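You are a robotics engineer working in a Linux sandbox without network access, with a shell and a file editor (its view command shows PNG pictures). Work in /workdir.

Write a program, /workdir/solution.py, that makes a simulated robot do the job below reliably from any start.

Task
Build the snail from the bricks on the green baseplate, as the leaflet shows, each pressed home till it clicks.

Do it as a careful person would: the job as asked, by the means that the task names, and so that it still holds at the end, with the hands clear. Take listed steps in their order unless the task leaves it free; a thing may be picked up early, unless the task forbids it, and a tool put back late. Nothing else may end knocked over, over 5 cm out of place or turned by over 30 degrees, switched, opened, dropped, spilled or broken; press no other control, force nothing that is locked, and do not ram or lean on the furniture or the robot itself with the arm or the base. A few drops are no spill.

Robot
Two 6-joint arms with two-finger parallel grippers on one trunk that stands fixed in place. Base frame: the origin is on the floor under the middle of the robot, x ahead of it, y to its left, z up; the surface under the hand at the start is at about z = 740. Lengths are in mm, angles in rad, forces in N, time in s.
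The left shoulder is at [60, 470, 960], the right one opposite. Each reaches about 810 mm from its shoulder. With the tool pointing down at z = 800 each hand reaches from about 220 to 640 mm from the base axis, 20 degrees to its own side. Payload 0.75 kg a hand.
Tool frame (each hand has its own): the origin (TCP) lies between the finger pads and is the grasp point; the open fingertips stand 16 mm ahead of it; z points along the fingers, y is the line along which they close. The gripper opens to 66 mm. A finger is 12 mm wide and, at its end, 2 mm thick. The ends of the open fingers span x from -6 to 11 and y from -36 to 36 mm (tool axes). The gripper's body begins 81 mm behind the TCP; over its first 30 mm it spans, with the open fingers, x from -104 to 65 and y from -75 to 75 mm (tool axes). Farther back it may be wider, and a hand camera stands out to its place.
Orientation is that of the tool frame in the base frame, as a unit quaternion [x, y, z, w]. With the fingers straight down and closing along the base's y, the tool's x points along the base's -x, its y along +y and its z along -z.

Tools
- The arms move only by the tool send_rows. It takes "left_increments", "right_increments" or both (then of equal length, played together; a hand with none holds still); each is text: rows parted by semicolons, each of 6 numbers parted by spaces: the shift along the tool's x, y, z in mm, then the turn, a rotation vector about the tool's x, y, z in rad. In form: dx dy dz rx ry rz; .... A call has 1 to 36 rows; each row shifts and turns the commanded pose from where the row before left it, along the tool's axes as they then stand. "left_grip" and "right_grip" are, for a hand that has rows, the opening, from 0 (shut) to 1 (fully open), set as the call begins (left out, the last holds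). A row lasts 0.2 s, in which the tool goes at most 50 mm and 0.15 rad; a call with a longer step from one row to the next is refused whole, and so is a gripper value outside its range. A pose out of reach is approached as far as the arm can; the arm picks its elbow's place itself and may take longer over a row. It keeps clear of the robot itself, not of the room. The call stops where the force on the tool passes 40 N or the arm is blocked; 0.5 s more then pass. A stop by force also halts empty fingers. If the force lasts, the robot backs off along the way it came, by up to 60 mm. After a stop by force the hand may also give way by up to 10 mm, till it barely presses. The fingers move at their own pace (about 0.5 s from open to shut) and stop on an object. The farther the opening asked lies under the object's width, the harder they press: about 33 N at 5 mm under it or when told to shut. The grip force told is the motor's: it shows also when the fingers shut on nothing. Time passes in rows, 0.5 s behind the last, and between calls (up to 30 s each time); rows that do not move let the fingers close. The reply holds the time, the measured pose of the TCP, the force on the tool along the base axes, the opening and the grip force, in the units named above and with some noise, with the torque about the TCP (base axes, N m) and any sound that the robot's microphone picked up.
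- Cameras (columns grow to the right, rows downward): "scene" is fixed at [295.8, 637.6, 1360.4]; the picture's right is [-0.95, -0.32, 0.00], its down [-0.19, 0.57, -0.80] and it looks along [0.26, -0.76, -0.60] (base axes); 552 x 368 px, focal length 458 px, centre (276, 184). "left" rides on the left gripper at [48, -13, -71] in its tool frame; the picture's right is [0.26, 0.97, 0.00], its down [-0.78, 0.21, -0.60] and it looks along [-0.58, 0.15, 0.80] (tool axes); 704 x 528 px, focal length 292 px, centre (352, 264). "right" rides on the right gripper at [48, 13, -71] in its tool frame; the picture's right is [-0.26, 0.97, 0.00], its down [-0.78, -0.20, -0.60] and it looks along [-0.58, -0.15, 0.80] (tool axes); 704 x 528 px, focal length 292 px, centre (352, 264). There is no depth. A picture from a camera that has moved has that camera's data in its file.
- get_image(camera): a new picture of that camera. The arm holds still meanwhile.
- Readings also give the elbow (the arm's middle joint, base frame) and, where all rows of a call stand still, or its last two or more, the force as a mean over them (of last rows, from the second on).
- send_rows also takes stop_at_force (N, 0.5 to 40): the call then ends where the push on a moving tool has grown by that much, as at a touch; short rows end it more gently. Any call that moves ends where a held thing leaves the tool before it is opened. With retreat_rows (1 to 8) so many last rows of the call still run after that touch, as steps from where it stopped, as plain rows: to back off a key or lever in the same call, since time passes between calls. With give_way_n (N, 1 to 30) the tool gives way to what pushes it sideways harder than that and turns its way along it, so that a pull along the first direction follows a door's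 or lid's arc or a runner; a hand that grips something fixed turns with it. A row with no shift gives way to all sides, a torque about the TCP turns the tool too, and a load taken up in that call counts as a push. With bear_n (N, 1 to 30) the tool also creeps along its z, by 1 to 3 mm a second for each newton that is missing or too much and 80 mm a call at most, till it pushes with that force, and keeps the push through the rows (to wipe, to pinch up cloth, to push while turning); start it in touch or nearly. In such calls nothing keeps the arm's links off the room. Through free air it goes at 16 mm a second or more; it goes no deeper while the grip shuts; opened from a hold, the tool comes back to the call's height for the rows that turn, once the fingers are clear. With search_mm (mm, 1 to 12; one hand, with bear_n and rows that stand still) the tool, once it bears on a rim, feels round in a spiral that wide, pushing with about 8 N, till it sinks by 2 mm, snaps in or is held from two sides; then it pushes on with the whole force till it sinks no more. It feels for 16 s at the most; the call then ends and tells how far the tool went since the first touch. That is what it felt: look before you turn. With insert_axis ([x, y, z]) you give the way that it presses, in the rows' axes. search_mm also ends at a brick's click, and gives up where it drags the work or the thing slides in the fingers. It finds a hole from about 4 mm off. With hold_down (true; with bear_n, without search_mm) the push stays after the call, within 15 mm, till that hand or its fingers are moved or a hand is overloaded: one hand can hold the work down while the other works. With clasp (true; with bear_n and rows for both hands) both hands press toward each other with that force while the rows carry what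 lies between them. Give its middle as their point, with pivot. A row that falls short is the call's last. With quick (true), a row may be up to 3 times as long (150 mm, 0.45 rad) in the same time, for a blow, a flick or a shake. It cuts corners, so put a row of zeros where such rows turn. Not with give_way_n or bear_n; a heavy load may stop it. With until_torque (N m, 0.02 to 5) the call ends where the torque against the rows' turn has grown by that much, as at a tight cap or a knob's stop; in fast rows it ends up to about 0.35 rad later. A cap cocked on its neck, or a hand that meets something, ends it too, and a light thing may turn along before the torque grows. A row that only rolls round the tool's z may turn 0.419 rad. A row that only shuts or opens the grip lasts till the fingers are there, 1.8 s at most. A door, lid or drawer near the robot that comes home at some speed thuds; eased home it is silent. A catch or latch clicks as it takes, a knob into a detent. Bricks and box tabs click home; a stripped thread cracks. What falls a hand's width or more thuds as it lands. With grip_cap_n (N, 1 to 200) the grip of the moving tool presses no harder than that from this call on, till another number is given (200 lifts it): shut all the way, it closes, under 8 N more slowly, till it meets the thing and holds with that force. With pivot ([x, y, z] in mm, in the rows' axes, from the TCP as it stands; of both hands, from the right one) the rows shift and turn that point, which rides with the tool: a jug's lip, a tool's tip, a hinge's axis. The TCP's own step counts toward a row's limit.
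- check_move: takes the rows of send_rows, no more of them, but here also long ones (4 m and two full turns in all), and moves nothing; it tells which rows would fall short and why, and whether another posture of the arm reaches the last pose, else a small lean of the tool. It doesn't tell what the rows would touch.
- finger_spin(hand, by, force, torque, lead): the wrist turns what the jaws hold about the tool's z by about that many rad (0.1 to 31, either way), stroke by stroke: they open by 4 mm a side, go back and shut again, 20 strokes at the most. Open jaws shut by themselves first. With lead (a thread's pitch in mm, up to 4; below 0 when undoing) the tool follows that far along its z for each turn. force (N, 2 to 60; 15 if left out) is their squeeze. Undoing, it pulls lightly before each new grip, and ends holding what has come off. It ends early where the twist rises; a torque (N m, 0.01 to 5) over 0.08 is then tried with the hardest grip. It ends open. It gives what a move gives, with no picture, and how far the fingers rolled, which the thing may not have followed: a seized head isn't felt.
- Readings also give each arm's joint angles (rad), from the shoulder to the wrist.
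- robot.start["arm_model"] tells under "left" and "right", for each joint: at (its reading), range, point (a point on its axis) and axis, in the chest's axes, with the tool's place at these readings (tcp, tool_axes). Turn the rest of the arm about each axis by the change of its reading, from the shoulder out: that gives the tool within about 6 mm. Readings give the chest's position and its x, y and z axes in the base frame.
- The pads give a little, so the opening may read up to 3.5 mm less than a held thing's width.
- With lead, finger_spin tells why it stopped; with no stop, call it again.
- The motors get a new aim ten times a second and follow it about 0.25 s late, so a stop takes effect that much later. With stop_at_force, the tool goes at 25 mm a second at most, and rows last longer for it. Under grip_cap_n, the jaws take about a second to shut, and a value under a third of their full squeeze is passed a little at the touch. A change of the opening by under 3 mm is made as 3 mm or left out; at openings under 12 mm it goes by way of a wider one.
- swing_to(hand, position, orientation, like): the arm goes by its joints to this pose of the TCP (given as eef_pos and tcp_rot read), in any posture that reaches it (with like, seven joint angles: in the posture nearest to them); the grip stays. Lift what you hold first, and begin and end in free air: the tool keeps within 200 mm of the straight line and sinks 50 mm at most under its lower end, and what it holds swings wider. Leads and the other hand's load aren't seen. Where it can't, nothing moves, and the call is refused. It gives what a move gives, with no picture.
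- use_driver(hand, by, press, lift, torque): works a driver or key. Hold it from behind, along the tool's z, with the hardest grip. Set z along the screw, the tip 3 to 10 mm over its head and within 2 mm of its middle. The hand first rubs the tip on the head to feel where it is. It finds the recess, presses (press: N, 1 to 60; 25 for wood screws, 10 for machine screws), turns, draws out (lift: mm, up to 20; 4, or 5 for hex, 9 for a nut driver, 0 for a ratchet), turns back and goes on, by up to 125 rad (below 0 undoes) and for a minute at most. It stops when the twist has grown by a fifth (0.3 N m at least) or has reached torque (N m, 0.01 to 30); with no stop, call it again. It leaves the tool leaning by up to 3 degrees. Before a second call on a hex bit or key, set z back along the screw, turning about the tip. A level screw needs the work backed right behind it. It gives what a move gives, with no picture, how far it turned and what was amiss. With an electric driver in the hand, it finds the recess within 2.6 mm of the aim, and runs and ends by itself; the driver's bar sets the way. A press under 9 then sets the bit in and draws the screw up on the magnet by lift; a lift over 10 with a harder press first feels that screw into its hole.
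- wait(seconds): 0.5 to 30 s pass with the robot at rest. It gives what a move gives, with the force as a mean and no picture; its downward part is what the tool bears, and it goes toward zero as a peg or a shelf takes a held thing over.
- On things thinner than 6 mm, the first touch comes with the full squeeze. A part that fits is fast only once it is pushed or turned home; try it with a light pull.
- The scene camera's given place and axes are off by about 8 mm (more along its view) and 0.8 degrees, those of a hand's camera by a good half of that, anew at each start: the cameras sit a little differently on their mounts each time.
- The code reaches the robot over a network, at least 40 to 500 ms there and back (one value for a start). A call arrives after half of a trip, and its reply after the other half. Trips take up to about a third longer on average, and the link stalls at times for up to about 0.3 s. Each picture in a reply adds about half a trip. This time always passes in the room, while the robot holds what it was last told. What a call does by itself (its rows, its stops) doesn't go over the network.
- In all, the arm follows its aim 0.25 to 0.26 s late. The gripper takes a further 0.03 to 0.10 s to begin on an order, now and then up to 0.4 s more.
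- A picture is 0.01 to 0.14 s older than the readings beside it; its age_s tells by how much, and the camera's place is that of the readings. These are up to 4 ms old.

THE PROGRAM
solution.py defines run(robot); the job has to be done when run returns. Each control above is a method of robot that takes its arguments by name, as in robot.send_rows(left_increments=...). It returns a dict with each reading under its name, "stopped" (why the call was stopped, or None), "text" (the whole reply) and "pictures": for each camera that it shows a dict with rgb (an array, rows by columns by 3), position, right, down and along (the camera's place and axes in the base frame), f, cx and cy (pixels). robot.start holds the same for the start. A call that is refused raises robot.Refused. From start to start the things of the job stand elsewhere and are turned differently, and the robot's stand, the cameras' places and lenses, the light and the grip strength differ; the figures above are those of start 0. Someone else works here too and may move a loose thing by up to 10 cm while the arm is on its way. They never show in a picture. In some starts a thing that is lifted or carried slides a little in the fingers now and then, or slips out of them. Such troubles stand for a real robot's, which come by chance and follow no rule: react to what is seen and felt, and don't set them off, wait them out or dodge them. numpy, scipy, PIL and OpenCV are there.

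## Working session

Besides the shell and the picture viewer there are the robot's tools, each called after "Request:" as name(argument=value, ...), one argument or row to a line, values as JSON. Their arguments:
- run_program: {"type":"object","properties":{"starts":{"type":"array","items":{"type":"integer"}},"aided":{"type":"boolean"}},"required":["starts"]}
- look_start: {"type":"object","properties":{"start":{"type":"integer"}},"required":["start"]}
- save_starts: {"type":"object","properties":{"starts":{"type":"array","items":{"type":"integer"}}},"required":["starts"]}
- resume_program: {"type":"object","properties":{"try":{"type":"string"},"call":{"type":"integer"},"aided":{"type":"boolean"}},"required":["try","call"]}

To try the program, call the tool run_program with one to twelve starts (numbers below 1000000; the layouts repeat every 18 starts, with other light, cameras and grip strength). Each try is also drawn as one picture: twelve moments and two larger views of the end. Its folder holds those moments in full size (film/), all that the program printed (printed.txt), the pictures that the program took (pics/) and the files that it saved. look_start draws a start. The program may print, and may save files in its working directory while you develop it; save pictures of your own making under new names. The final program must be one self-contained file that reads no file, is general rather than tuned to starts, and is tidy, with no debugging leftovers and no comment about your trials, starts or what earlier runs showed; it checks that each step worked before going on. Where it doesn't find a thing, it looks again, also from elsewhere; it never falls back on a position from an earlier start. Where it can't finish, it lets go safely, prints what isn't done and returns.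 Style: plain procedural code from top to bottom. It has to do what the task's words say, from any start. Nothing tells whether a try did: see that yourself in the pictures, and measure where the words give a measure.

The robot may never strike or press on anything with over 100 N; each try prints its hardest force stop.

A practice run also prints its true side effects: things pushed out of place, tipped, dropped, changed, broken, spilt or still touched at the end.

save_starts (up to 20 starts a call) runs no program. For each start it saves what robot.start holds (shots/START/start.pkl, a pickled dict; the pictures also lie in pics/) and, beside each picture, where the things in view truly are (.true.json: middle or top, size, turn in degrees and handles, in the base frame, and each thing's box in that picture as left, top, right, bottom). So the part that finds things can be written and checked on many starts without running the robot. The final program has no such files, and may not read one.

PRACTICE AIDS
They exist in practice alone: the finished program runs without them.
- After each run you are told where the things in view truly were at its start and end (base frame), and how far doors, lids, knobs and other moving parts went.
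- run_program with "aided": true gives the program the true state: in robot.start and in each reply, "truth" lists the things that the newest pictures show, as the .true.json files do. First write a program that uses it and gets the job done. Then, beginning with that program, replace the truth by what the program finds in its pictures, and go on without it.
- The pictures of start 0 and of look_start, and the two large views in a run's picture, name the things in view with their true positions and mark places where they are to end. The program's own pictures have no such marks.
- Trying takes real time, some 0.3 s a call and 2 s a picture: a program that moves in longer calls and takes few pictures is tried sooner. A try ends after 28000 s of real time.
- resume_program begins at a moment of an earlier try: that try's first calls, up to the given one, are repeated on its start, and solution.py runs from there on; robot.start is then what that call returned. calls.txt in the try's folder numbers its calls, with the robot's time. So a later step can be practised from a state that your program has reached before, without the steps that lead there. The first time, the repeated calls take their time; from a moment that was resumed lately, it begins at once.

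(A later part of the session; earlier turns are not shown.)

```bash
cd /workdir && sed -n 371,720p p4_job.py
```

```text
def draw_nearer(brick):
    """Draw a brick that no hand can grip toward the nearer shoulder, by its top."""
    point = brick['pose'][:3, 3] + [0, 0, brick['shape']['height']]
    arm = call_on(min(('left', 'right'), key=lambda name: reach_of(name, point)))
    yaw = outward(arm, point)
    for lean in (0, 0.2, 0.4, 0.55, 0.7):
        start = pointing(point, yaw, lean) @ flat(0, 0, -TIP - 2)
        if posture(arm, start) is not None and stretch(arm, raised(start, 40)) < 596:
            break
    note('draw nearer', brick['colour'], brick['shape']['kind'], point, lean)
    end = flat(-50 * np.cos(yaw), -50 * np.sin(yaw), 0) @ start
    drag(arm, start, end, 0)
    forget(brick)
    scan(overlook(arm, end[:3, 3], 110))


def bring_in(brick, piece):
    """Do one step toward having a brick where the right hand can build with it."""
    spots = free_spots(brick['shape'], obstacles(apart_from=brick))
    spots = spots[(reach_of('right', spots) < 575) & (reach_of('right', spots) > 300)]
    others = [other for other in world['loose'] if other is not brick]

    def suits(pose):
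        things = obstacles(apart_from=brick)
        grasp, width = grasp_on(brick['shape'], hand_yaw(piece))
        return any(awkwardness(world['right'], alike @ grasp, width, things) < 35
                   for alike in alike_poses(brick['shape'], pose))

    if shift_brick(brick, spots, suits):
        return
    spots = free_spots(brick['shape'], obstacles(apart_from=brick))
    if reach_of('right', brick['pose'][:3, 3]) > 600:
        for other in sorted(others, key=lambda other: reach_of('left', other['pose'][:3, 3])):
            point = other['pose'][:3, 3]
            if reach_of('right', point) < 600 and reach_of('left', point) < 700:
                away = free_spots(other['shape'], obstacles(apart_from=other))
                if shift_brick(other, away[(reach_of('left', away) > 730) & (reach_of('right', away) < 575)]):
                    return
    draw_nearer(brick)


# ---------------------------------------------------------------- the baseplate's place

def easy_to_build_on(base):
    """Whether the right hand reaches all places well, and faces roughly along the snail."""
    reach = reach_of('right', apply(base, np.array([[-80, 0, 0], [64, 0, 0]])))
    askew = wrapped(yaw_of(base) - outward(world['right'], base[:3, 3]))
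    return reach.min() > 300 and reach.max() < 575 and abs(askew) < 1.0


def swept(start, end):
    """The baseplate at poses along its way."""
    way = gap(start, end)
    return [(SHAPES['base'], flat(*(start[:3, 3] + share * way[:3]), yaw_of(start) + share * way[5]))
            for share in np.linspace(0, 1, 9)]


def in_the_way(things):
    return [brick for brick in world['loose']
            if clearance(brick['pose'][None, :3, 3], things) < brick['shape']['radius'] + 6]


def building_place():
    """Where to draw the baseplate to: near, over few bricks, and clear of the hand-over."""
    arm, options = world['right'], []
    handover = free_spots(SHAPES['2x4'], [])
    handover = handover[(reach_of('right', handover) < 575) & (reach_of('left', handover) < 660)]
    for reach in (410, 440, 470):
        for angle in np.arange(0, 1.1, 0.07):
            middle = arm['point'][SHOULDER][:2] + reach * np.array([np.cos(angle), np.sin(angle)])
            for askew in span(0.6, 0.2):
                place = flat(*middle, TABLE, angle + askew)
                start = min(alike_poses(SHAPES['base'], world['base'])[:1 if world['built'] else 2],
                            key=lambda pose: abs(gap(pose, place)[5]))
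                way = swept(start, place)
                room = min(map_value('room', apply(pose, shape['hull'])).min() for shape, pose in way[4:])
                blocked = (distance_to(SHAPES['base'], place, handover) < 56).sum() / max(1, len(handover))
                cost = (50 * len(in_the_way(way)) + 0.3 * norm(gap(start, place)[:2]) + 40 * abs(askew)
                        + 30 * abs(gap(start, place)[5]) + 20 * max(0, 18 - room) + 250 * blocked ** 2)
                options.append((cost, start, place))
    return min(options, key=lambda option: option[0])[1:]


def drag_baseplate(start, end):
    """Draw the baseplate along with the open fingertips between its studs."""
    arm, options = call_on('right'), []
    things = obstacles()
    del things[len(world['loose'])]
    for x in span(80, 16):
        for yaw in np.arange(4) * np.pi / 2:
            for lean in (0, 0.2, 0.4, 0.55):
                if abs(x) + 32 * abs(np.sin(yaw)) > 81:
                    continue
                grip = pointing([x, 0, THIN], yaw, lean) @ flat(0, 0, -TIP - 2)
                cost = awkwardness(arm, start @ grip, 46, things) + 0.6 * abs(x)
                if cost < np.inf and posture(arm, end @ grip) is not None:
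                    options.append((cost, grip))
    if not options:
        raise Setback('the baseplate is out of reach')
    grip = min(options, key=lambda option: option[0])[1]
    note('drag plate', start[:2, 3], np.degrees(yaw_of(start)), 'to', end[:2, 3], np.degrees(yaw_of(end)), 'lean', norm(grip[:2, 2]))
    drag(arm, start @ grip, end @ grip, 62)
    world.update(base=end, heading=yaw_of(end))
    refind_baseplate(arm)


def ready_baseplate():
    """Clear a way for the baseplate and draw it along till it is easy to build on."""
    for _ in range(25):
        for pose in alike_poses(SHAPES['base'], world['base'])[:1 if world['built'] else 2]:
            if easy_to_build_on(pose):
                world.update(base=pose, heading=yaw_of(pose))
                return
        start, end = building_place()
        way = swept(start, end)
        for brick in in_the_way(way):
            spots = free_spots(brick['shape'], obstacles(apart_from=brick) + way)
            handy = (reach_of('right', spots) < 575) & (reach_of('left', spots) > 700)
            if shift_brick(brick, spots[handy]) or shift_brick(brick, spots):
                break
        else:
            drag_baseplate(start, end)
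    raise Setback('the baseplate could not be brought within reach')


# ---------------------------------------------------------------- building

def see_held(arm, view):
    """Measure how the brick sits in the fingers."""
    held, hand = arm['held'], tool(arm)
    if not holds(arm):
        raise Setback('the brick slipped out')
    parts = [(held['shape'], held['place'])]
    slid = seek(view, hand, parts, grid(span(8, 1), [0], span(7, 1), span(0.3, 0.04), axis=1), sigma=2.0)[0]
    parts = [(held['shape'], SAME)]
    pose = fit(view, slid @ held['place'], parts, slack=(2, 0.03), widths=(4, 2.5, 1.5, 1, 0.8))[0]
    held['place'] = inv(hand) @ pose
    held['match'] = rate(view, pose, parts)[0]
    return pose


def see_work(arm, view, others):
    """Measure where the baseplate and what is built on it now are."""
    pose, match = track(view, world['base'], built_parts(), others)
    if match < 0.5:
        found = sight_baseplate(view, others)
        if found is None:
            raise Setback('the baseplate is not where it was')
        pose = found[0]
    world.update(base=pose, match=match)


def misfit(piece, pose):
    """How far the piece's studs are off their places sideways, and how high it stands."""
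    place = world['base'] @ piece['place']
    if piece['shape']['kind'] == 'round':
        x, y, z = apply(inv(place), pose[:3, 3])
        return np.hypot(x, y), z
    shape = piece['shape']
    feet = grid([8 - shape['a'], shape['a'] - 8], [-8, 8])[:, :3, 3]
    off = apply(inv(place) @ pose, feet) - feet
    return norm(off[:, :2], axis=1).max(), off[:, 2].mean()


def check_hand_and_work(arm, piece):
    view = look(arm)
    pose = see_held(arm, view)
    see_work(arm, view, [(piece['shape'], pose)])
    note_work(arm, view, piece, pose)
    return misfit(piece, pose)


def seat(arm, piece):
    """Set the held brick on its studs, trying till it sinks onto their rims."""
    before = world['built'][-1]['place'] if world['built'] else SAME
    away = piece['place'][:3, 3] - before[:3, 3]
    away = away / norm(away) if abs(away[2]) < 1 else np.zeros(3)

    def goal(height, back=0.0):
        place = flat(*(back * away[:2]), height) @ piece['place']
        pose = world['base'] @ place @ inv(arm['held']['place'])
        if piece['shape']['kind'] == 'round':
            return pose
        return pose

    def come_down():
        glide(arm, goal(26, 4), step=10)
        landing, jacobian = forward(arm, posture(arm, goal(STUD_HEIGHT, 0.5)) + arm['error'])
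        rise = 5 * jacobian[:, SHOULDER] / jacobian[2, SHOULDER]
        glide(arm, frame(turn(rise[3:]) @ landing[:3, :3], landing[:3, 3] + rise[:3]), step=4)

    travel(arm, goal(45))
    anchor(arm)
    check_hand_and_work(arm, piece)
    if not all(posture(arm, goal(height)) is not None for height in (0, 45)):
        raise Setback('the baseplate has been moved out of reach')
    come_down()
    for _ in range(16):
        check_hand_and_work(arm, piece)
        height, miss = landing_miss(arm, goal(STUD_HEIGHT))
        if not 1.5 < height < 9 or norm(miss[:2]) > 3.5 or norm(miss[3:]) > 0.035:
            note('again', height, miss[:2], np.degrees(miss[3:]))
            come_down()
            continue
        nudge(arm, goal(STUD_HEIGHT), piece['shape']['radius'])
        swing_shoulder(arm, -landing_miss(arm, goal(STUD_HEIGHT))[0], force=6)
        sideways, height = check_hand_and_work(arm, piece)
        note('landed', sideways, height)
        if (sideways < 0.65 and height < 4.6) or (sideways < 1.0 and height < 3.8) or world['clicked']:
            return
        swing_shoulder(arm, 5)
    raise Setback('the brick did not go onto its studs')


def pressing_pose(piece):
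    """The fingertips on the middle of those of a piece's studs that have studs under them."""
    shape = piece['shape']
    under = np.vstack([apply(place, part['studs']) for part, place in built_parts()])
    feet = apply(piece['place'], shape['studs'] * [1, 1, 0])
    borne = norm(feet[:, None] - under, axis=2).min(1) < 1
    middle = shape['studs'][borne].mean(0) + [0, 0, STUD_HEIGHT + TIP]
    return world['base'] @ piece['place'] @ pointing(middle, hand_yaw(piece))


def inspect(arm, piece):
    """Look at a piece that was left on its place. Returns its pose, or None if it is gone."""
    glide(arm, raised(pressing_pose(piece), 30), step=10)
    view, parts = look(arm), [(piece['shape'], SAME)]
    see_work(arm, view, [(piece['shape'], world['base'] @ piece['place'])])
    others = [(shape, world['base'] @ place) for shape, place in built_parts()]
    near = grid(span(7, 1), span(7, 1), [0, 2, 4], span(0.16, 0.04))
    pose = seek(view, world['base'] @ piece['place'], parts, near, others)[0]
    pose = fit(view, pose, parts, others, slack=(2, 0.02))[0]
    note_work(arm, view, piece, pose, others)
    return pose if rate(view, pose, parts, others)[0] > 0.45 else None


def press(arm, piece):
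    """Press on a piece with the fingertips, harder and harder till it clicks."""
    top, studs = pressing_pose(piece), len(piece['shape']['studs'])
    glide(arm, raised(top, 20), step=10, grip=14 if studs > 1 else 0)
    glide(arm, raised(top, 6), step=4)
    swing_shoulder(arm, top[2, 3] - tool(arm)[2, 3] + 1, force=3)
    resting, free = arm['aim'].copy(), True
    for force in range(min(6 + 2 * studs, 18), 42, 4):
        if world['clicked'] or not free or tool(arm)[2, 3] < top[2, 3] - 9:
            break
        free = bear(arm, resting, force)
    note('pressed', force, world['clicked'], gap(top, tool(arm))[:3])
    if free:
        bear(arm, resting, 0)
    swing_shoulder(arm, 6)
    set_grip(arm, 50)


def fix(arm, piece):
    """Fit the held brick in its place and see that it is home."""
    world['clicked'] = False
    for _ in range(4):
        seat(arm, piece)
        brick = arm['held']
        set_grip(arm, brick['width'] + 12)
        arm['held'] = None
        pose = inspect(arm, piece)
        for _ in range(2):
            if pose is not None and not world['clicked'] and misfit(piece, pose)[0] < 1.6:
                press(arm, piece)
                pose = inspect(arm, piece)
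        if pose is None:
            break
        sideways, height = misfit(piece, pose)
        if sideways < 2.5 and height < (2.5 if world['clicked'] else 1.2):
            return
        world['clicked'] = False
        close_on(arm, brick, pose, *grasp_on(piece['shape'], hand_yaw(piece)))
    raise Setback('the brick is not home')


def recover():
    """After a setback: put down what is held, lift the hands and look about."""
    for arm in (world['right'], world['left']):
        if holds(arm):
            held = dict(arm['held'], pose=tool(arm) @ arm['held']['place'])
            grasp = inv(held['place'])
            target = put_option(arm, held, grasp, held['width'], free_spots(held['shape'], obstacles()),
                                lambda pose: True)
            if target:
                put(arm, target[1])
        elif not arm['parked']:
            arm['held'] = None
            set_grip(arm, min(66, arm['width'] + 16))
            scan(overlook(arm, tool(arm)[:3, 3], 130))


def add_piece(piece):
    """Find a brick for the piece and build it in. Returns whether that was done."""
    vantages, troubled = [(450, 180, 0), (390, 140, -0.5), (500, 150, 0.4)], False
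    for _ in range(16):
        try:
            if troubled:
                troubled = False
                recover()
            if 'room' not in world:
                survey(*vantages.pop(0))
            ready_baseplate()
            if not world['tuned']:
                views = calibrate_on_baseplate(call_on('right'), [], [(160, 0), (110, -1.3), (110, -0.4), (110, 0.6), (110, 1.5)])
                for view in views:
                    scan(placed_view(world['right'], view))
                world['tuned'] = True
            bricks = [brick for brick in world['loose'] if same_sort(brick, piece)]
            if not bricks:
                if not vantages:
                    return False
                survey(*vantages.pop(0))
                continue
            bricks.sort(key=lambda brick: reach_of('right', brick['pose'][:3, 3]))
            for brick in bricks:
                option = building_grasp(brick, piece)
                if option:
                    arm = call_on('right')
                    pick(arm, brick, option)
                    fix(arm, piece)
                    return True
            bring_in(bricks[0], piece)
        except (Setback, world['robot'].Refused) as setback:
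            note('SETBACK', setback)
            troubled = True
    return False


def run(robot):
    world.clear()
    world.update(robot=robot, base=None, heading=0.0, loose=[], built=[], tuned=False,
                 bare=np.zeros(MAP_SIZE[::-1], bool))
    for name in ('left', 'right'):
        world[name] = make_arm(robot.start, name)
        anchor(world[name])
    for piece in PIECES:
        note('=== PIECE', len(world['built']), piece['colour'], piece['shape']['kind'])
        if not add_piece(piece):
            break
        world['built'].append(piece)
    for name in ('right', 'left'):
        park(world[name])
    for piece in PIECES[len(world['built']):]:
        print('Not built in:', piece['colour'], piece['shape']['kind'])
```

Request:
run_program(
  starts=[1],
  aided=true,
)

```text
start 1: the program ran to its end; ended at 2815 s after 1395 calls; force stops 1, the hardest at 40 N; side effects: none; picture: runs/025_start1/film.png
truly, at the start (base frame, mm): green base plate middle [467.0, -149.0, 745.0], turned 89.0 degrees; yellow two-by-two sloped brick middle [342.0, -320.0, 752.0], turned -16.0 degrees; yellow two-by-four brick middle [430.0, 50.0, 752.0], turned -180.0 degrees; yellow two-by-four brick middle [610.0, -422.0, 752.0], turned 105.0 degrees; red two-by-three brick middle [513.0, 121.0, 752.0], turned -82.0 degrees; red two-by-three brick middle [501.0, -395.0, 752.0], turned 80.0 degrees; yellow two-by-two brick middle [354.0, -172.0, 752.0], turned -29.0 degrees; red two-by-two brick middle [372.0, 129.0, 752.0], turned -12.0 degrees; white two-by-two brick middle [481.0, -472.0, 752.0], turned -92.0 degrees; blue two-by-two brick middle [371.0, -91.0, 752.0], turned -164.0 degrees; yellow two-by-three brick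 middle [575.0, -312.0, 752.0], turned 86.0 degrees; red two-by-two sloped brick middle [501.0, 6.0, 752.0], turned 18.0 degrees; blue two-by-two brick middle [388.0, 197.0, 752.0], turned 80.0 degrees; blue two-by-two sloped brick middle [565.0, -191.0, 752.0], turned 34.0 degrees; blue two-by-two building plate middle [347.0, -388.0, 745.0], turned -43.0 degrees; yellow two-by-two building plate middle [564.0, -22.0, 745.0], turned -89.0 degrees
truly, at the end (base frame, mm): green base plate middle [387.0, -214.0, 745.0], turned 88.0 degrees; yellow two-by-two sloped brick middle [385.0, -294.0, 758.0], turned -92.0 degrees; yellow two-by-four brick middle [389.0, -182.0, 758.0], turned 88.0 degrees; yellow two-by-four brick middle [386.0, -246.0, 758.0], turned -92.0 degrees; red two-by-three brick middle [387.0, -222.0, 777.0], turned -92.0 degrees; red two-by-three brick middle [385.0, -270.0, 777.0], turned 88.0 degrees; yellow two-by-two brick middle [389.0, -166.0, 778.0], turned 88.0 degrees; white two-by-two brick middle [386.0, -246.0, 797.0], turned -2.0 degrees; blue two-by-two brick middle [387.0, -214.0, 797.0], turned -92.0 degrees; yellow two-by-three brick middle [394.0, -138.0, 775.0], turned -92.0 degrees; red two-by-two sloped brick middle [385.0, -278.0, 816.0], turned -92.0 degrees; blue two-by-two sloped brick middle [387.0, -215.0, 816.0], turned 88.0 degrees; blue two-by-two building plate middle [386.0, -247.0, 829.0], turned -2.0 degrees; yellow two-by-two building plate middle [394.0, -125.0, 767.0], turned -2.0 degrees; black round brick middle [420.0, -51.0, 752.0], turned -115.0 degrees; black round brick middle [420.0, -197.0, 756.0], turned -17.0 degrees
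Not built in: black round
Not built in: black round
```

```bash
cd /workdir && ls runs/025_start1 | head; wc -l runs/025_start1/out.txt; head -c 14000 runs/025_start1/out.txt
```

```text
calls.txt
d_000_p0.jpg
d_001_p0.jpg
d_002_p0.jpg
d_003_p0.jpg
d_004_p0.jpg
d_005_p0.jpg
d_006_p0.jpg
d_007_p0.jpg
d_008_p0.jpg
520 runs/025_start1/out.txt
     2 c4 === PIECE 0 yellow slope
    35 c12 calibrate right 6 cost 4.00 [0.0 0.2 -0.3 0.5 -1.7 3.8] [1.6 3.9 -2.8] [473.3 -146.9 740.6]
    76 c19 calibrate left 4 cost 2.95 [0.0 0.1 0.1 -2.9 -0.1 0.3] [-0.6 0.2 -1.9] [478.8 -139.0 740.8]
    76 c19 loose 18 black round 693,-237; black round 364,-12; black round 448,-3; blue plate 354,-387; blue slope 573,-189; blue 2x2 393,207; blue 2x2 380,-84; red 2x3 509,-395; red 2x3 520,131; red 2x2 378,139; red slope 510,17; white 2x2 489,-471; yellow slope 347,-318; yellow 2x4 619,-421; yellow 2x3 583,-310; yellow 2x4 439,60; yellow plate 576,-10; yellow 2x2 365,-167 base [478.8 -139.0 -89.8]
    92 c20 drag plate [478.8 -139.0] 90.20 to [458.1 -220.1] 66.46 lean 0.00
   169 c41 SETBACK the camera could not be calibrated
   230 c56 calibrate right 2 cost 2.83 [-0.0 0.2 -0.1 0.9 -1.4 0.4] [1.8 3.9 -3.0] [443.3 -217.5 740.5]
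   246 c58 pick right yellow slope [345.6 -319.1 741.3] off [-1.8 -0.7 0.0] match 0.83 lean 0.00 cost 7.48
   254 c61 grasp miss [-0.2 -0.0 0.7] width 30.80
   261 c64    d0 rel [3.7 3.7 41.9 -0.0 -0.0 0.7] base [438.7 -217.4 741.7 89.5] held [-2.6 0.7 -20.1 0.6] 0.75 0.84
   266 c66    d1 rel [-1.9 2.0 8.8 0.6 -0.6 0.2] base [439.5 -217.8 742.2 89.4] held [-2.8 0.7 -20.1 -0.4] 0.76 0.87
   275 c71 nudge 5 h 2.34 miss [0.4 0.3] [0.7 0.1 -0.2]
   277 c72    d2 rel [-0.1 2.1 4.7 0.7 -0.2 -0.1] base [439.2 -217.7 742.0 89.4] held [-2.7 0.7 -19.9 -0.0] 0.76 0.89
   277 c72 landed 2.12 4.71
   280 c73    d3 rel [-1.8 4.8 11.4 1.3 0.3 -0.1] base [439.3 -218.0 741.6 89.4] held [-2.7 0.7 -19.9 -0.0] 0.75 0.88
   284 c75 nudge 2 h 8.41 miss [-0.2 -0.1] [0.1 0.1 0.0]
   286 c76    d4 rel [1.4 -1.1 4.7 -0.1 -0.2 -0.1] base [439.3 -217.5 741.8 89.4] held [-2.7 0.7 -19.8 0.2] 0.76 0.88
   286 c76 landed 1.82 4.74
   289 c77    d5 rel [-0.1 1.2 11.1 0.5 0.2 -0.1] base [438.8 -217.6 741.5 89.4] held [-2.6 0.7 -19.9 0.3] 0.75 0.89
   300 c84 nudge 7 h 9.96 miss [-0.5 -0.1] [-0.1 -0.1 0.1]
   303 c85    d6 rel [0.3 -0.2 3.5 -0.1 -0.2 -0.2] base [438.3 -217.6 741.9 89.6] held [-2.7 0.8 -19.8 0.3] 0.76 0.88
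   303 c85 landed 0.36 3.45
   308 c87    d7 rel [0.1 -0.1 3.2 0.0 0.1 -0.3] base [438.3 -217.5 741.3 89.6] held left 0.75 0.88
   324 c94    >> ['heard: click']
   324 c94 pressed 26 True [-0.3 -1.3 -2.2]
   332 c98    d8 rel [0.0 -0.2 0.2 -0.0 0.1 -0.2] base [437.7 -218.3 741.0 89.6] held left 0.76 0.87
   332 c98 === PIECE 1 yellow 2x4
   341 c100 pick right yellow 2x4 [616.1 -419.5 741.3] off [-10.1 -9.6 -0.0] match 0.87 lean 0.00 cost 5.53
   348 c103 grasp miss [0.2 1.1 -1.0] width 30.80
   358 c106    d9 rel [0.5 4.0 49.5 -0.6 0.1 0.3] base [440.4 -218.4 741.6 89.6] held [-1.4 0.6 -21.7 0.4] 0.76 0.83
   364 c108    d10 rel [1.1 -2.6 7.8 -0.5 -0.4 -0.0] base [440.7 -218.8 742.2 89.6] held [-1.4 0.7 -21.6 0.4] 0.79 0.79
   374 c114 nudge 6 h 1.47 miss [-0.0 -0.4] [0.1 0.2 -0.0]
   376 c115    d11 rel [-0.2 0.1 3.7 -0.2 0.4 -0.1] base [440.9 -218.7 742.0 89.5] held [-1.6 0.7 -21.5 0.6] 0.77 0.79
   376 c115 landed 0.28 3.72
   382 c117    d12 rel [-0.0 0.1 3.6 -0.2 0.1 -0.0] base [440.3 -218.8 741.5 89.6] held left 0.79 0.86
   395 c123    >> ['heard: click']
   395 c123 pressed 30 True [-1.5 -3.0 -2.4]
   403 c127    d13 rel [-0.1 0.2 0.2 0.3 -0.2 -0.0] base [439.4 -219.2 741.6 89.5] held left 0.80 0.87
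   403 c127 === PIECE 2 yellow 2x4
   408 c128 shift left yellow 2x4 [438.7 60.1] to [444.0 -68.0]
   416 c130 pick left yellow 2x4 [436.0 59.5 741.7] off [-2.7 -0.5 0.0] match 0.87 lean 0.43 cost 35.75
   424 c133 grasp miss [-0.8 0.0 1.5] width 30.80
   451 c142 pick right yellow 2x4 [439.7 -79.3 741.4] off [-4.3 -11.3 0.0] match 0.85 lean 0.00 cost 4.33
   464 c147 grasp miss [-0.1 -1.2 -1.5] width 30.80
   470 c150    d14 rel [-0.3 2.1 46.9 0.2 0.2 0.2] base [443.0 -219.0 741.9 89.5] held [-0.7 0.8 -22.6 -0.1] 0.80 0.83
   475 c152    d15 rel [1.7 -1.4 8.8 -0.6 -0.1 -0.6] base [443.5 -219.5 742.2 89.5] held [-1.0 0.9 -22.3 0.3] 0.80 0.82
   481 c155 nudge 3 h 3.64 miss [0.1 0.2] [-0.0 -0.0 -0.3]
   483 c156    d16 rel [-0.2 -0.5 4.8 -0.0 0.5 0.1] base [443.6 -219.7 742.0 89.5] held [-1.2 0.9 -22.1 0.8] 0.76 0.77
   483 c156 landed 0.54 4.83
   486 c157    d17 rel [1.2 -2.7 10.2 -0.7 -0.2 0.2] base [443.4 -219.5 741.8 89.5] held [-0.9 0.8 -22.4 0.6] 0.80 0.79
   496 c163 nudge 6 h 8.07 miss [-0.2 0.1] [0.1 0.1 0.1]
   498 c164    d18 rel [-0.3 -1.2 4.7 -0.5 0.4 -0.0] base [443.4 -219.6 742.1 89.5] held [-1.1 0.8 -22.2 0.8] 0.78 0.75
   498 c164 landed 1.24 4.74
   501 c165    d19 rel [0.8 -3.1 9.3 -0.7 -0.1 -0.1] base [443.1 -219.8 741.8 89.5] held [-1.0 0.8 -22.4 0.6] 0.80 0.76
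   516 c174 nudge 9 h 9.52 miss [-0.2 -0.0] [0.5 -0.4 -0.1]
   518 c175    d20 rel [-0.6 1.0 4.4 0.0 0.2 -0.1] base [443.3 -220.0 742.1 89.6] held [-0.8 0.8 -22.3 0.0] 0.75 0.76
   518 c175 landed 1.17 4.43
   522 c176    d21 rel [0.7 -1.2 11.1 -0.5 -0.3 0.0] base [443.2 -220.2 741.7 89.5] held [-0.7 0.8 -22.3 -0.1] 0.79 0.77
   527 c179 nudge 3 h 8.07 miss [0.3 -0.2] [-0.3 -0.1 -0.1]
   529 c180    d22 rel [0.1 -0.5 4.8 -0.1 0.5 -0.2] base [443.3 -220.5 742.1 89.5] held [-1.3 0.9 -21.9 0.9] 0.76 0.77
   529 c180 landed 0.66 4.84
   532 c181    d23 rel [1.5 -2.9 10.6 -0.8 -0.1 -0.0] base [443.0 -220.4 741.7 89.5] held [-1.1 0.8 -22.1 0.7] 0.80 0.81
   542 c187 nudge 6 h 8.84 miss [0.1 -0.4] [0.5 0.1 0.1]
   545 c188    d24 rel [-0.2 0.1 3.6 -0.2 0.4 -0.1] base [443.1 -220.6 742.1 89.6] held [-0.9 0.8 -22.2 0.5] 0.78 0.77
   545 c188 landed 0.30 3.59
   550 c190    d25 rel [0.1 0.1 3.3 -0.1 -0.0 -0.0] base [442.7 -220.7 741.8 89.6] held left 0.80 0.86
   566 c197    >> ['heard: click']
   566 c197 pressed 34 True [-2.8 -2.1 -2.4]
   574 c201    d26 rel [-0.1 0.1 0.4 0.1 -0.2 0.0] base [442.0 -220.7 741.6 89.7] held left 0.82 0.87
   574 c201 === PIECE 3 red 2x3
   580 c203 pick right red 2x3 [504.9 -392.9 741.9] off [-10.3 -3.3 -0.0] match 0.85 lean 0.00 cost 4.28
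   588 c206 grasp miss [-0.8 0.6 0.5] width 30.80
   594 c209    d27 rel [-0.6 -1.7 45.3 0.1 -0.2 0.0] base [437.1 -220.3 741.7 89.7] held [0.3 0.5 -21.1 -0.1] 0.78 0.82
   599 c211    d28 rel [1.4 -2.0 8.8 -0.9 0.1 -0.1] base [437.2 -220.4 742.0 89.6] held [0.2 0.4 -21.0 0.1] 0.78 0.80
   609 c217 nudge 6 h 1.86 miss [0.2 0.1] [0.2 0.4 0.1]
   611 c218    d29 rel [-0.6 0.8 4.4 0.0 0.3 -0.2] base [437.3 -220.2 741.9 89.7] held [0.1 0.7 -20.8 -0.1] 0.78 0.81
   611 c218 landed 1.09 4.42
   614 c219    d30 rel [0.3 -1.2 10.1 -0.9 -0.2 -0.1] base [437.3 -220.5 741.6 89.7] held [0.2 0.4 -20.9 -0.3] 0.78 0.80
   620 c222 nudge 3 h 8.26 miss [-0.4 -0.1] [-0.3 0.4 0.3]
   622 c223    d31 rel [0.1 -1.2 4.3 -0.6 -0.1 -0.4] base [437.2 -220.8 742.0 89.6] held [0.1 0.5 -20.8 -0.1] 0.78 0.82
   622 c223 landed 1.37 4.31
   625 c224    d32 rel [1.3 -3.6 9.8 -1.4 -0.5 -0.4] base [437.0 -220.7 741.6 89.7] held [0.2 0.5 -20.8 -0.1] 0.77 0.80
   629 c226 nudge 2 h 6.49 miss [0.0 -0.3] [-0.0 0.3 0.1]
   631 c227    d33 rel [-0.1 0.2 3.4 0.4 0.0 -0.2] base [436.2 -220.9 742.0 89.8] held [0.1 0.8 -20.6 -0.3] 0.77 0.82
   631 c227 landed 0.27 3.39
   637 c229    d34 rel [-0.1 0.3 3.4 0.6 -0.0 0.0] base [435.8 -220.5 741.5 89.9] held left 0.76 0.84
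   646 c233    >> ['heard: click']
   646 c233 pressed 22 True [-2.1 -0.9 -2.2]
   655 c237    d35 rel [-0.2 0.2 0.4 0.3 -0.1 0.1] base [435.1 -220.8 741.3 89.7] held left 0.77 0.84
   655 c237 === PIECE 4 red 2x3
   660 c238 shift left red 2x3 [520.2 130.7] to [456.0 -68.0]
   667 c240 pick left red 2x3 [517.7 130.4 741.8] off [-2.5 -0.3 0.0] match 0.84 lean 0.43 cost 34.93
   675 c243 grasp miss [-0.8 0.3 -0.6] width 46.70
   702 c252 pick right red 2x3 [452.8 -79.5 741.5] off [-3.2 -11.5 0.0] match 0.83 lean 0.00 cost 0.60
   710 c255 grasp miss [-0.6 0.5 0.3] width 30.80
   717 c258    d36 rel [-1.0 2.2 48.7 -0.6 -0.0 0.3] base [437.9 -221.0 742.0 89.7] held [-0.0 0.6 -20.5 0.2] 0.80 0.83
   723 c260    d37 rel [2.6 -1.7 9.2 -1.3 -0.4 0.1] base [438.3 -221.5 742.1 89.7] held [-0.2 0.4 -20.4 0.4] 0.80 0.78
   727 c262 nudge 2 h 3.98 miss [0.2 0.3] [-0.1 0.6 -0.1]
   729 c263    d38 rel [-0.0 0.2 3.4 0.0 0.6 -0.0] base [437.9 -223.6 742.1 89.8] held [-0.2 0.8 -20.3 0.6] 0.79 0.72
   729 c263 landed 0.24 3.35
   735 c265    d39 rel [0.1 0.2 3.2 0.1 0.1 0.1] base [437.4 -223.3 741.6 89.9] held left 0.77 0.86
   744 c269    >> ['heard: click']
   744 c269 pressed 22 True [-3.3 -1.5 -2.5]
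   752 c273    d40 rel [-0.2 0.2 0.3 0.3 -0.1 -0.0] base [436.5 -223.6 741.3 89.9] held left 0.78 0.84
   752 c273 === PIECE 5 yellow 2x2
   761 c275 pick right yellow 2x2 [357.6 -169.6 740.8] off [4.0 4.9 -0.0] match 0.85 lean 0.00 cost 4.06
   768 c278 grasp miss [0.0 0.5 -0.4] width 30.80
   777 c281    d41 rel [0.6 3.5 44.4 0.2 -0.4 -0.9] base [439.9 -223.8 742.1 89.8] held [0.4 0.5 -21.3 -0.4] 0.79 0.83
   782 c283    d42 rel [0.4 -1.0 8.6 -0.3 0.5 -0.2] base [440.2 -223.9 742.2 89.9] held [0.1 0.6 -21.1 0.3] 0.80 0.77
   792 c289 nudge 6 h 1.05 miss [0.4 -0.0] [0.5 0.3 -0.2]
   794 c290    d43 rel [-0.0 0.3 3.2 -0.1 0.6 0.1] base [439.8 -224.6 742.2 90.0] held [0.0 0.7 -21.0 0.1] 0.79 0.77
   794 c290 landed 0.27 3.21
   800 c292    d44 rel [0.1 0.3 3.1 -0.0 0.3 -0.0] base [439.3 -224.0 741.5 90.0] held left 0.78 0.83
   813 c298    >> ['heard: click']
   813 c298 pressed 26 True [-3.1 -1.4 -2.3]
   822 c302    d45 rel [-0.1 0.2 0.3 0.1 -0.4 -0.2] base [439.1 -224.1 741.7 90.1] held left 0.79 0.85
   822 c302 === PIECE 6 red 2x2
   827 c303 shift left red 2x2 [377.8 138.8] to [336.0 28.0]
   832 c305 pick left red 2x2 [377.3 138.1 741.9] off [-0.5 -0.7 0.0] match 0.83 lean 0.00 cost 2.72
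   840 c308 grasp miss [1.3 -1.3 1.3] width 30.80
   864 c317 pick right red 2x2 [332.5 19.5 740.7] off [-3.5 -8.5 0.0] match 0.86 lean 0.00 cost 1.64
   871 c320 grasp miss [-0.4 0.3 0.4] width 30.80
   880 c323    d46 rel [-0.2 -8.0 49.6 -0.7 -0.5 0.6] base [432.6 -224.0 741.1 90.1] held [-0.2 0.5 -21.2 -0.5] 0.73 0.82
   886 c325    d47 rel [1.6 -1.0 9.2 -0.6 -0.1 0.1] base [433.0 -223.8 742.0 90.0] held [-0.4 0.5 -21.1 -0.1] 0.77 0.78
   894 c330 nudge 5 h 2.69 miss [0.1 0.3] [0.1 0.2 -0.0]
   897 c331    d48 rel [-0.0 0.0 3.4 0.2 0.3 0.1] base [433.3 -224.0 741.8 90.0] held [-0.5 0.7 -20.9 0.2] 0.79 0.82
   897 c331 landed 0.08 3.40
   902 c333    d49 rel [0.2 0.2 2.7 0.2 0.3 0.0] base [432.6 -223.7 741.1 90.1] held left 0.71 0.85
   916 c339    >> ['heard: click']
   916 c339 pressed 26 True [-1.7 0.0 -1.8]
   924 c343    d50 rel [0.0 0.1 -0.2 0.0 -0.2 -0.0] base [432.2 -224.1 741.2 89.8] held left 0.73 0.82
   924 c343 === PIECE 7 white 2x2
   932 c345 pick right white 2x2 [485.8 -469.1 742.2] off [-3.2 1.9 0.0] match 0.85 lean 0.00 cost 0.48
   939 c348 grasp miss [0.6 -1.0 -0.0] width 30.80
   947 c351    d51 rel [0.7 2.1 43.5 0.3 0.1 -0.5] base [433.7 -224.3 741.8 89.8] held [0.5 0.7 -21.5 0.2] 0.77 0.78
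   952 c353    d52 rel [-0.3 -1.9 9.6 -0.4 0.1 0.3] base [434.1 -224.6 742.3 89.8] held [0.2 0.8 -21.2 0.5] 0.77 0.69
   958 c356 nudge 3 h 2.79 miss [0.3 0.4] [0.3 -0.1 -0.0]
   960 c357    d53 rel [0.2 -0.1 3.0 -0.6 -0.1 0.1] base [434.1 -224.5 742.0 89.7] held [0.7 0.5 -21.7 0.0] 0.79 0.68
   960 c357 landed 0.26 3.04
   966 c359    d54 rel [-0.1 0.2 3.6 0.3 0.1 -0.0] base [433.9 -224.3 740.8 89.8] held left 0.76 0.85
   978 c364    >> ['heard: click']
   978 c364 pressed 22 True [-2.2 -2.1 -1.6]
   986 c368    d55 rel [-0.5 0.1 1.1 0.3 0.0 -0.2] base [433.7 -225.3 740.2 89.8] held left 0.78 0.85
   986 c368 === PIECE 8 blue 2x2
   994 c370 pick right blue 2x2 [374.0 -89.0 741.3] off [4.8 -1.3 0.0] match 0.87 lean 0.00 cost 1.94
  1001 c373 grasp miss [-0.2 1.5 -1.4] width 30.80
  1010 c376    d56 rel [-1.1 0.8 45.0 -0.2 -0.3 -0.2] base [435.4 -224.8 741.8 89.7] held [0.4 0.6 -22.5 -0.3] 0.79 0.83
  1015 c378    d57 rel [3.4 -2.0 8.3 -0.8 -1.4 -0.1] base [436.0 -225.0 742.5 89.7] held [1.1 0.4 -23.0 -1.3] 0.78 0.77
  1022 c382 nudge 4 h 0.64 miss [0.7 0.3] [-0.9 0.1 0.1]
  1024 c383    d58 rel [0.4 0.2 3.0 0.6 0.1 0.1] base [435.0 -226.0 742.1 89.7] held [0.4 0.8 -22.4 -0.4] 0.79 0.71
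  1024 c383 landed 0.48 2.99
  1030 c385    d59 rel [0.3 0.3 3.1 0.6 0.3 0.3] base [434.6 -225.7 741.5 89.8] held left 0.79 0.86
  1039 c389    >> ['heard: click']
  1039 c389 pressed 18 True [-0.7 -2.9 -2.1]
  1048 c393    d60 rel [-0.4 0.3 0.7 0.5 -0.1 0.2] base [434.5 -226.4 741.5 89.8] held left 0.79 0.87
  1048 c393 === PIECE 9 yellow 2x3
  1057 c395 pick right yellow 2x3 [579.7 -308.3 741.4] off [5.4 -4.9 -0.0] match 0.88 lean 0.00 cost 12.43
  1065 c398 grasp miss [1.3 0.1 -0.2] width 30.80
  1076 c401    d61 rel [1.6 2.7 46.0 -0.5 0.2 -0.0] base [437.7 -226.4 741.9 89.8] held [0.7 0.5 -20.5 0.2] 0.78 0.81
  1081 c403    d62 rel [0.9 -1.2 8.3 -0.3 -0.2 -0.0] base [437.8 -226.2 742.4 89.8] held [0.5 0.5 -20.3 0.4] 0.78 0.76
  1081 c403 nudge 0 h 4.17 miss [-0.1 -0.1] [0.1 -0.1 0.0]
  1085 c404    d63 rel [-0.2 0.2 3.1 0.6 0.3 -0.1] base [437.8 -227.0 742.3 89.8] held [0.4 0.8 -20.2 0.5] 0.79 0.78
  1085 c404 landed 0.31 3.14
  1091 c406    d64 rel [0.0 0.1 3.0 0.1 0.0 -0.2] base [436.9 -226.7 741.6 89.8] held left 0.80 0.85
  1100 c410    >> ['heard: click']
  1100 c410 pressed 22 True [-1.9 -0.4 -2.3]
  1108 c414    d65 rel [-0.2 0.3 0.4 0.1 -0.2 -0.2] base [436.7 -226.7 741.5 89.8] held left 0.77 0.84
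  1108 c414 === PIECE 10 red slope
  1108 c414 shift right red slope [510.3 16.9] to [468.0 -68.0]
  1118 c416 pick right red slope [503.6 6.3 740.6] off [-6.7 -10.6 0.1] match 0.87 lean 0.43 cost 44.90
  1125 c419 grasp miss [0.5 1.9 0.5] width 30.80
  1152 c428 pick right red slope [470.8 -65.0 741.3] off [2.8 3.0 -0.0] match 0.86 lean 0.00 cost 8.03
  1159 c431 grasp miss [1.0 -0.7 2.7] width 30.80
  1167 c434    d66 rel [0.1 7.1 50.1 0.7 0.1 0.5] base [430.2 -226.7 741.2 90.0] held [-4.6 0.5 -18.2 -0.2] 0.70 0.84
  1173 c436    d67 rel [-0.3 1.6 9.4 0.5 0.9 0.1] base [430.9 -226.5 742.1 89.8] held [-4.8 0.7 -17.8 0.3] 0.78 0.85
  1186 c444 nudge 8 h 2.25 miss [-0.2 -0.2] [-0.4 0.3 -0.3]
  1188 c445    d68 rel [0.5 -0.4 3.9 -0.7 0.2 0.0] base [431.
```

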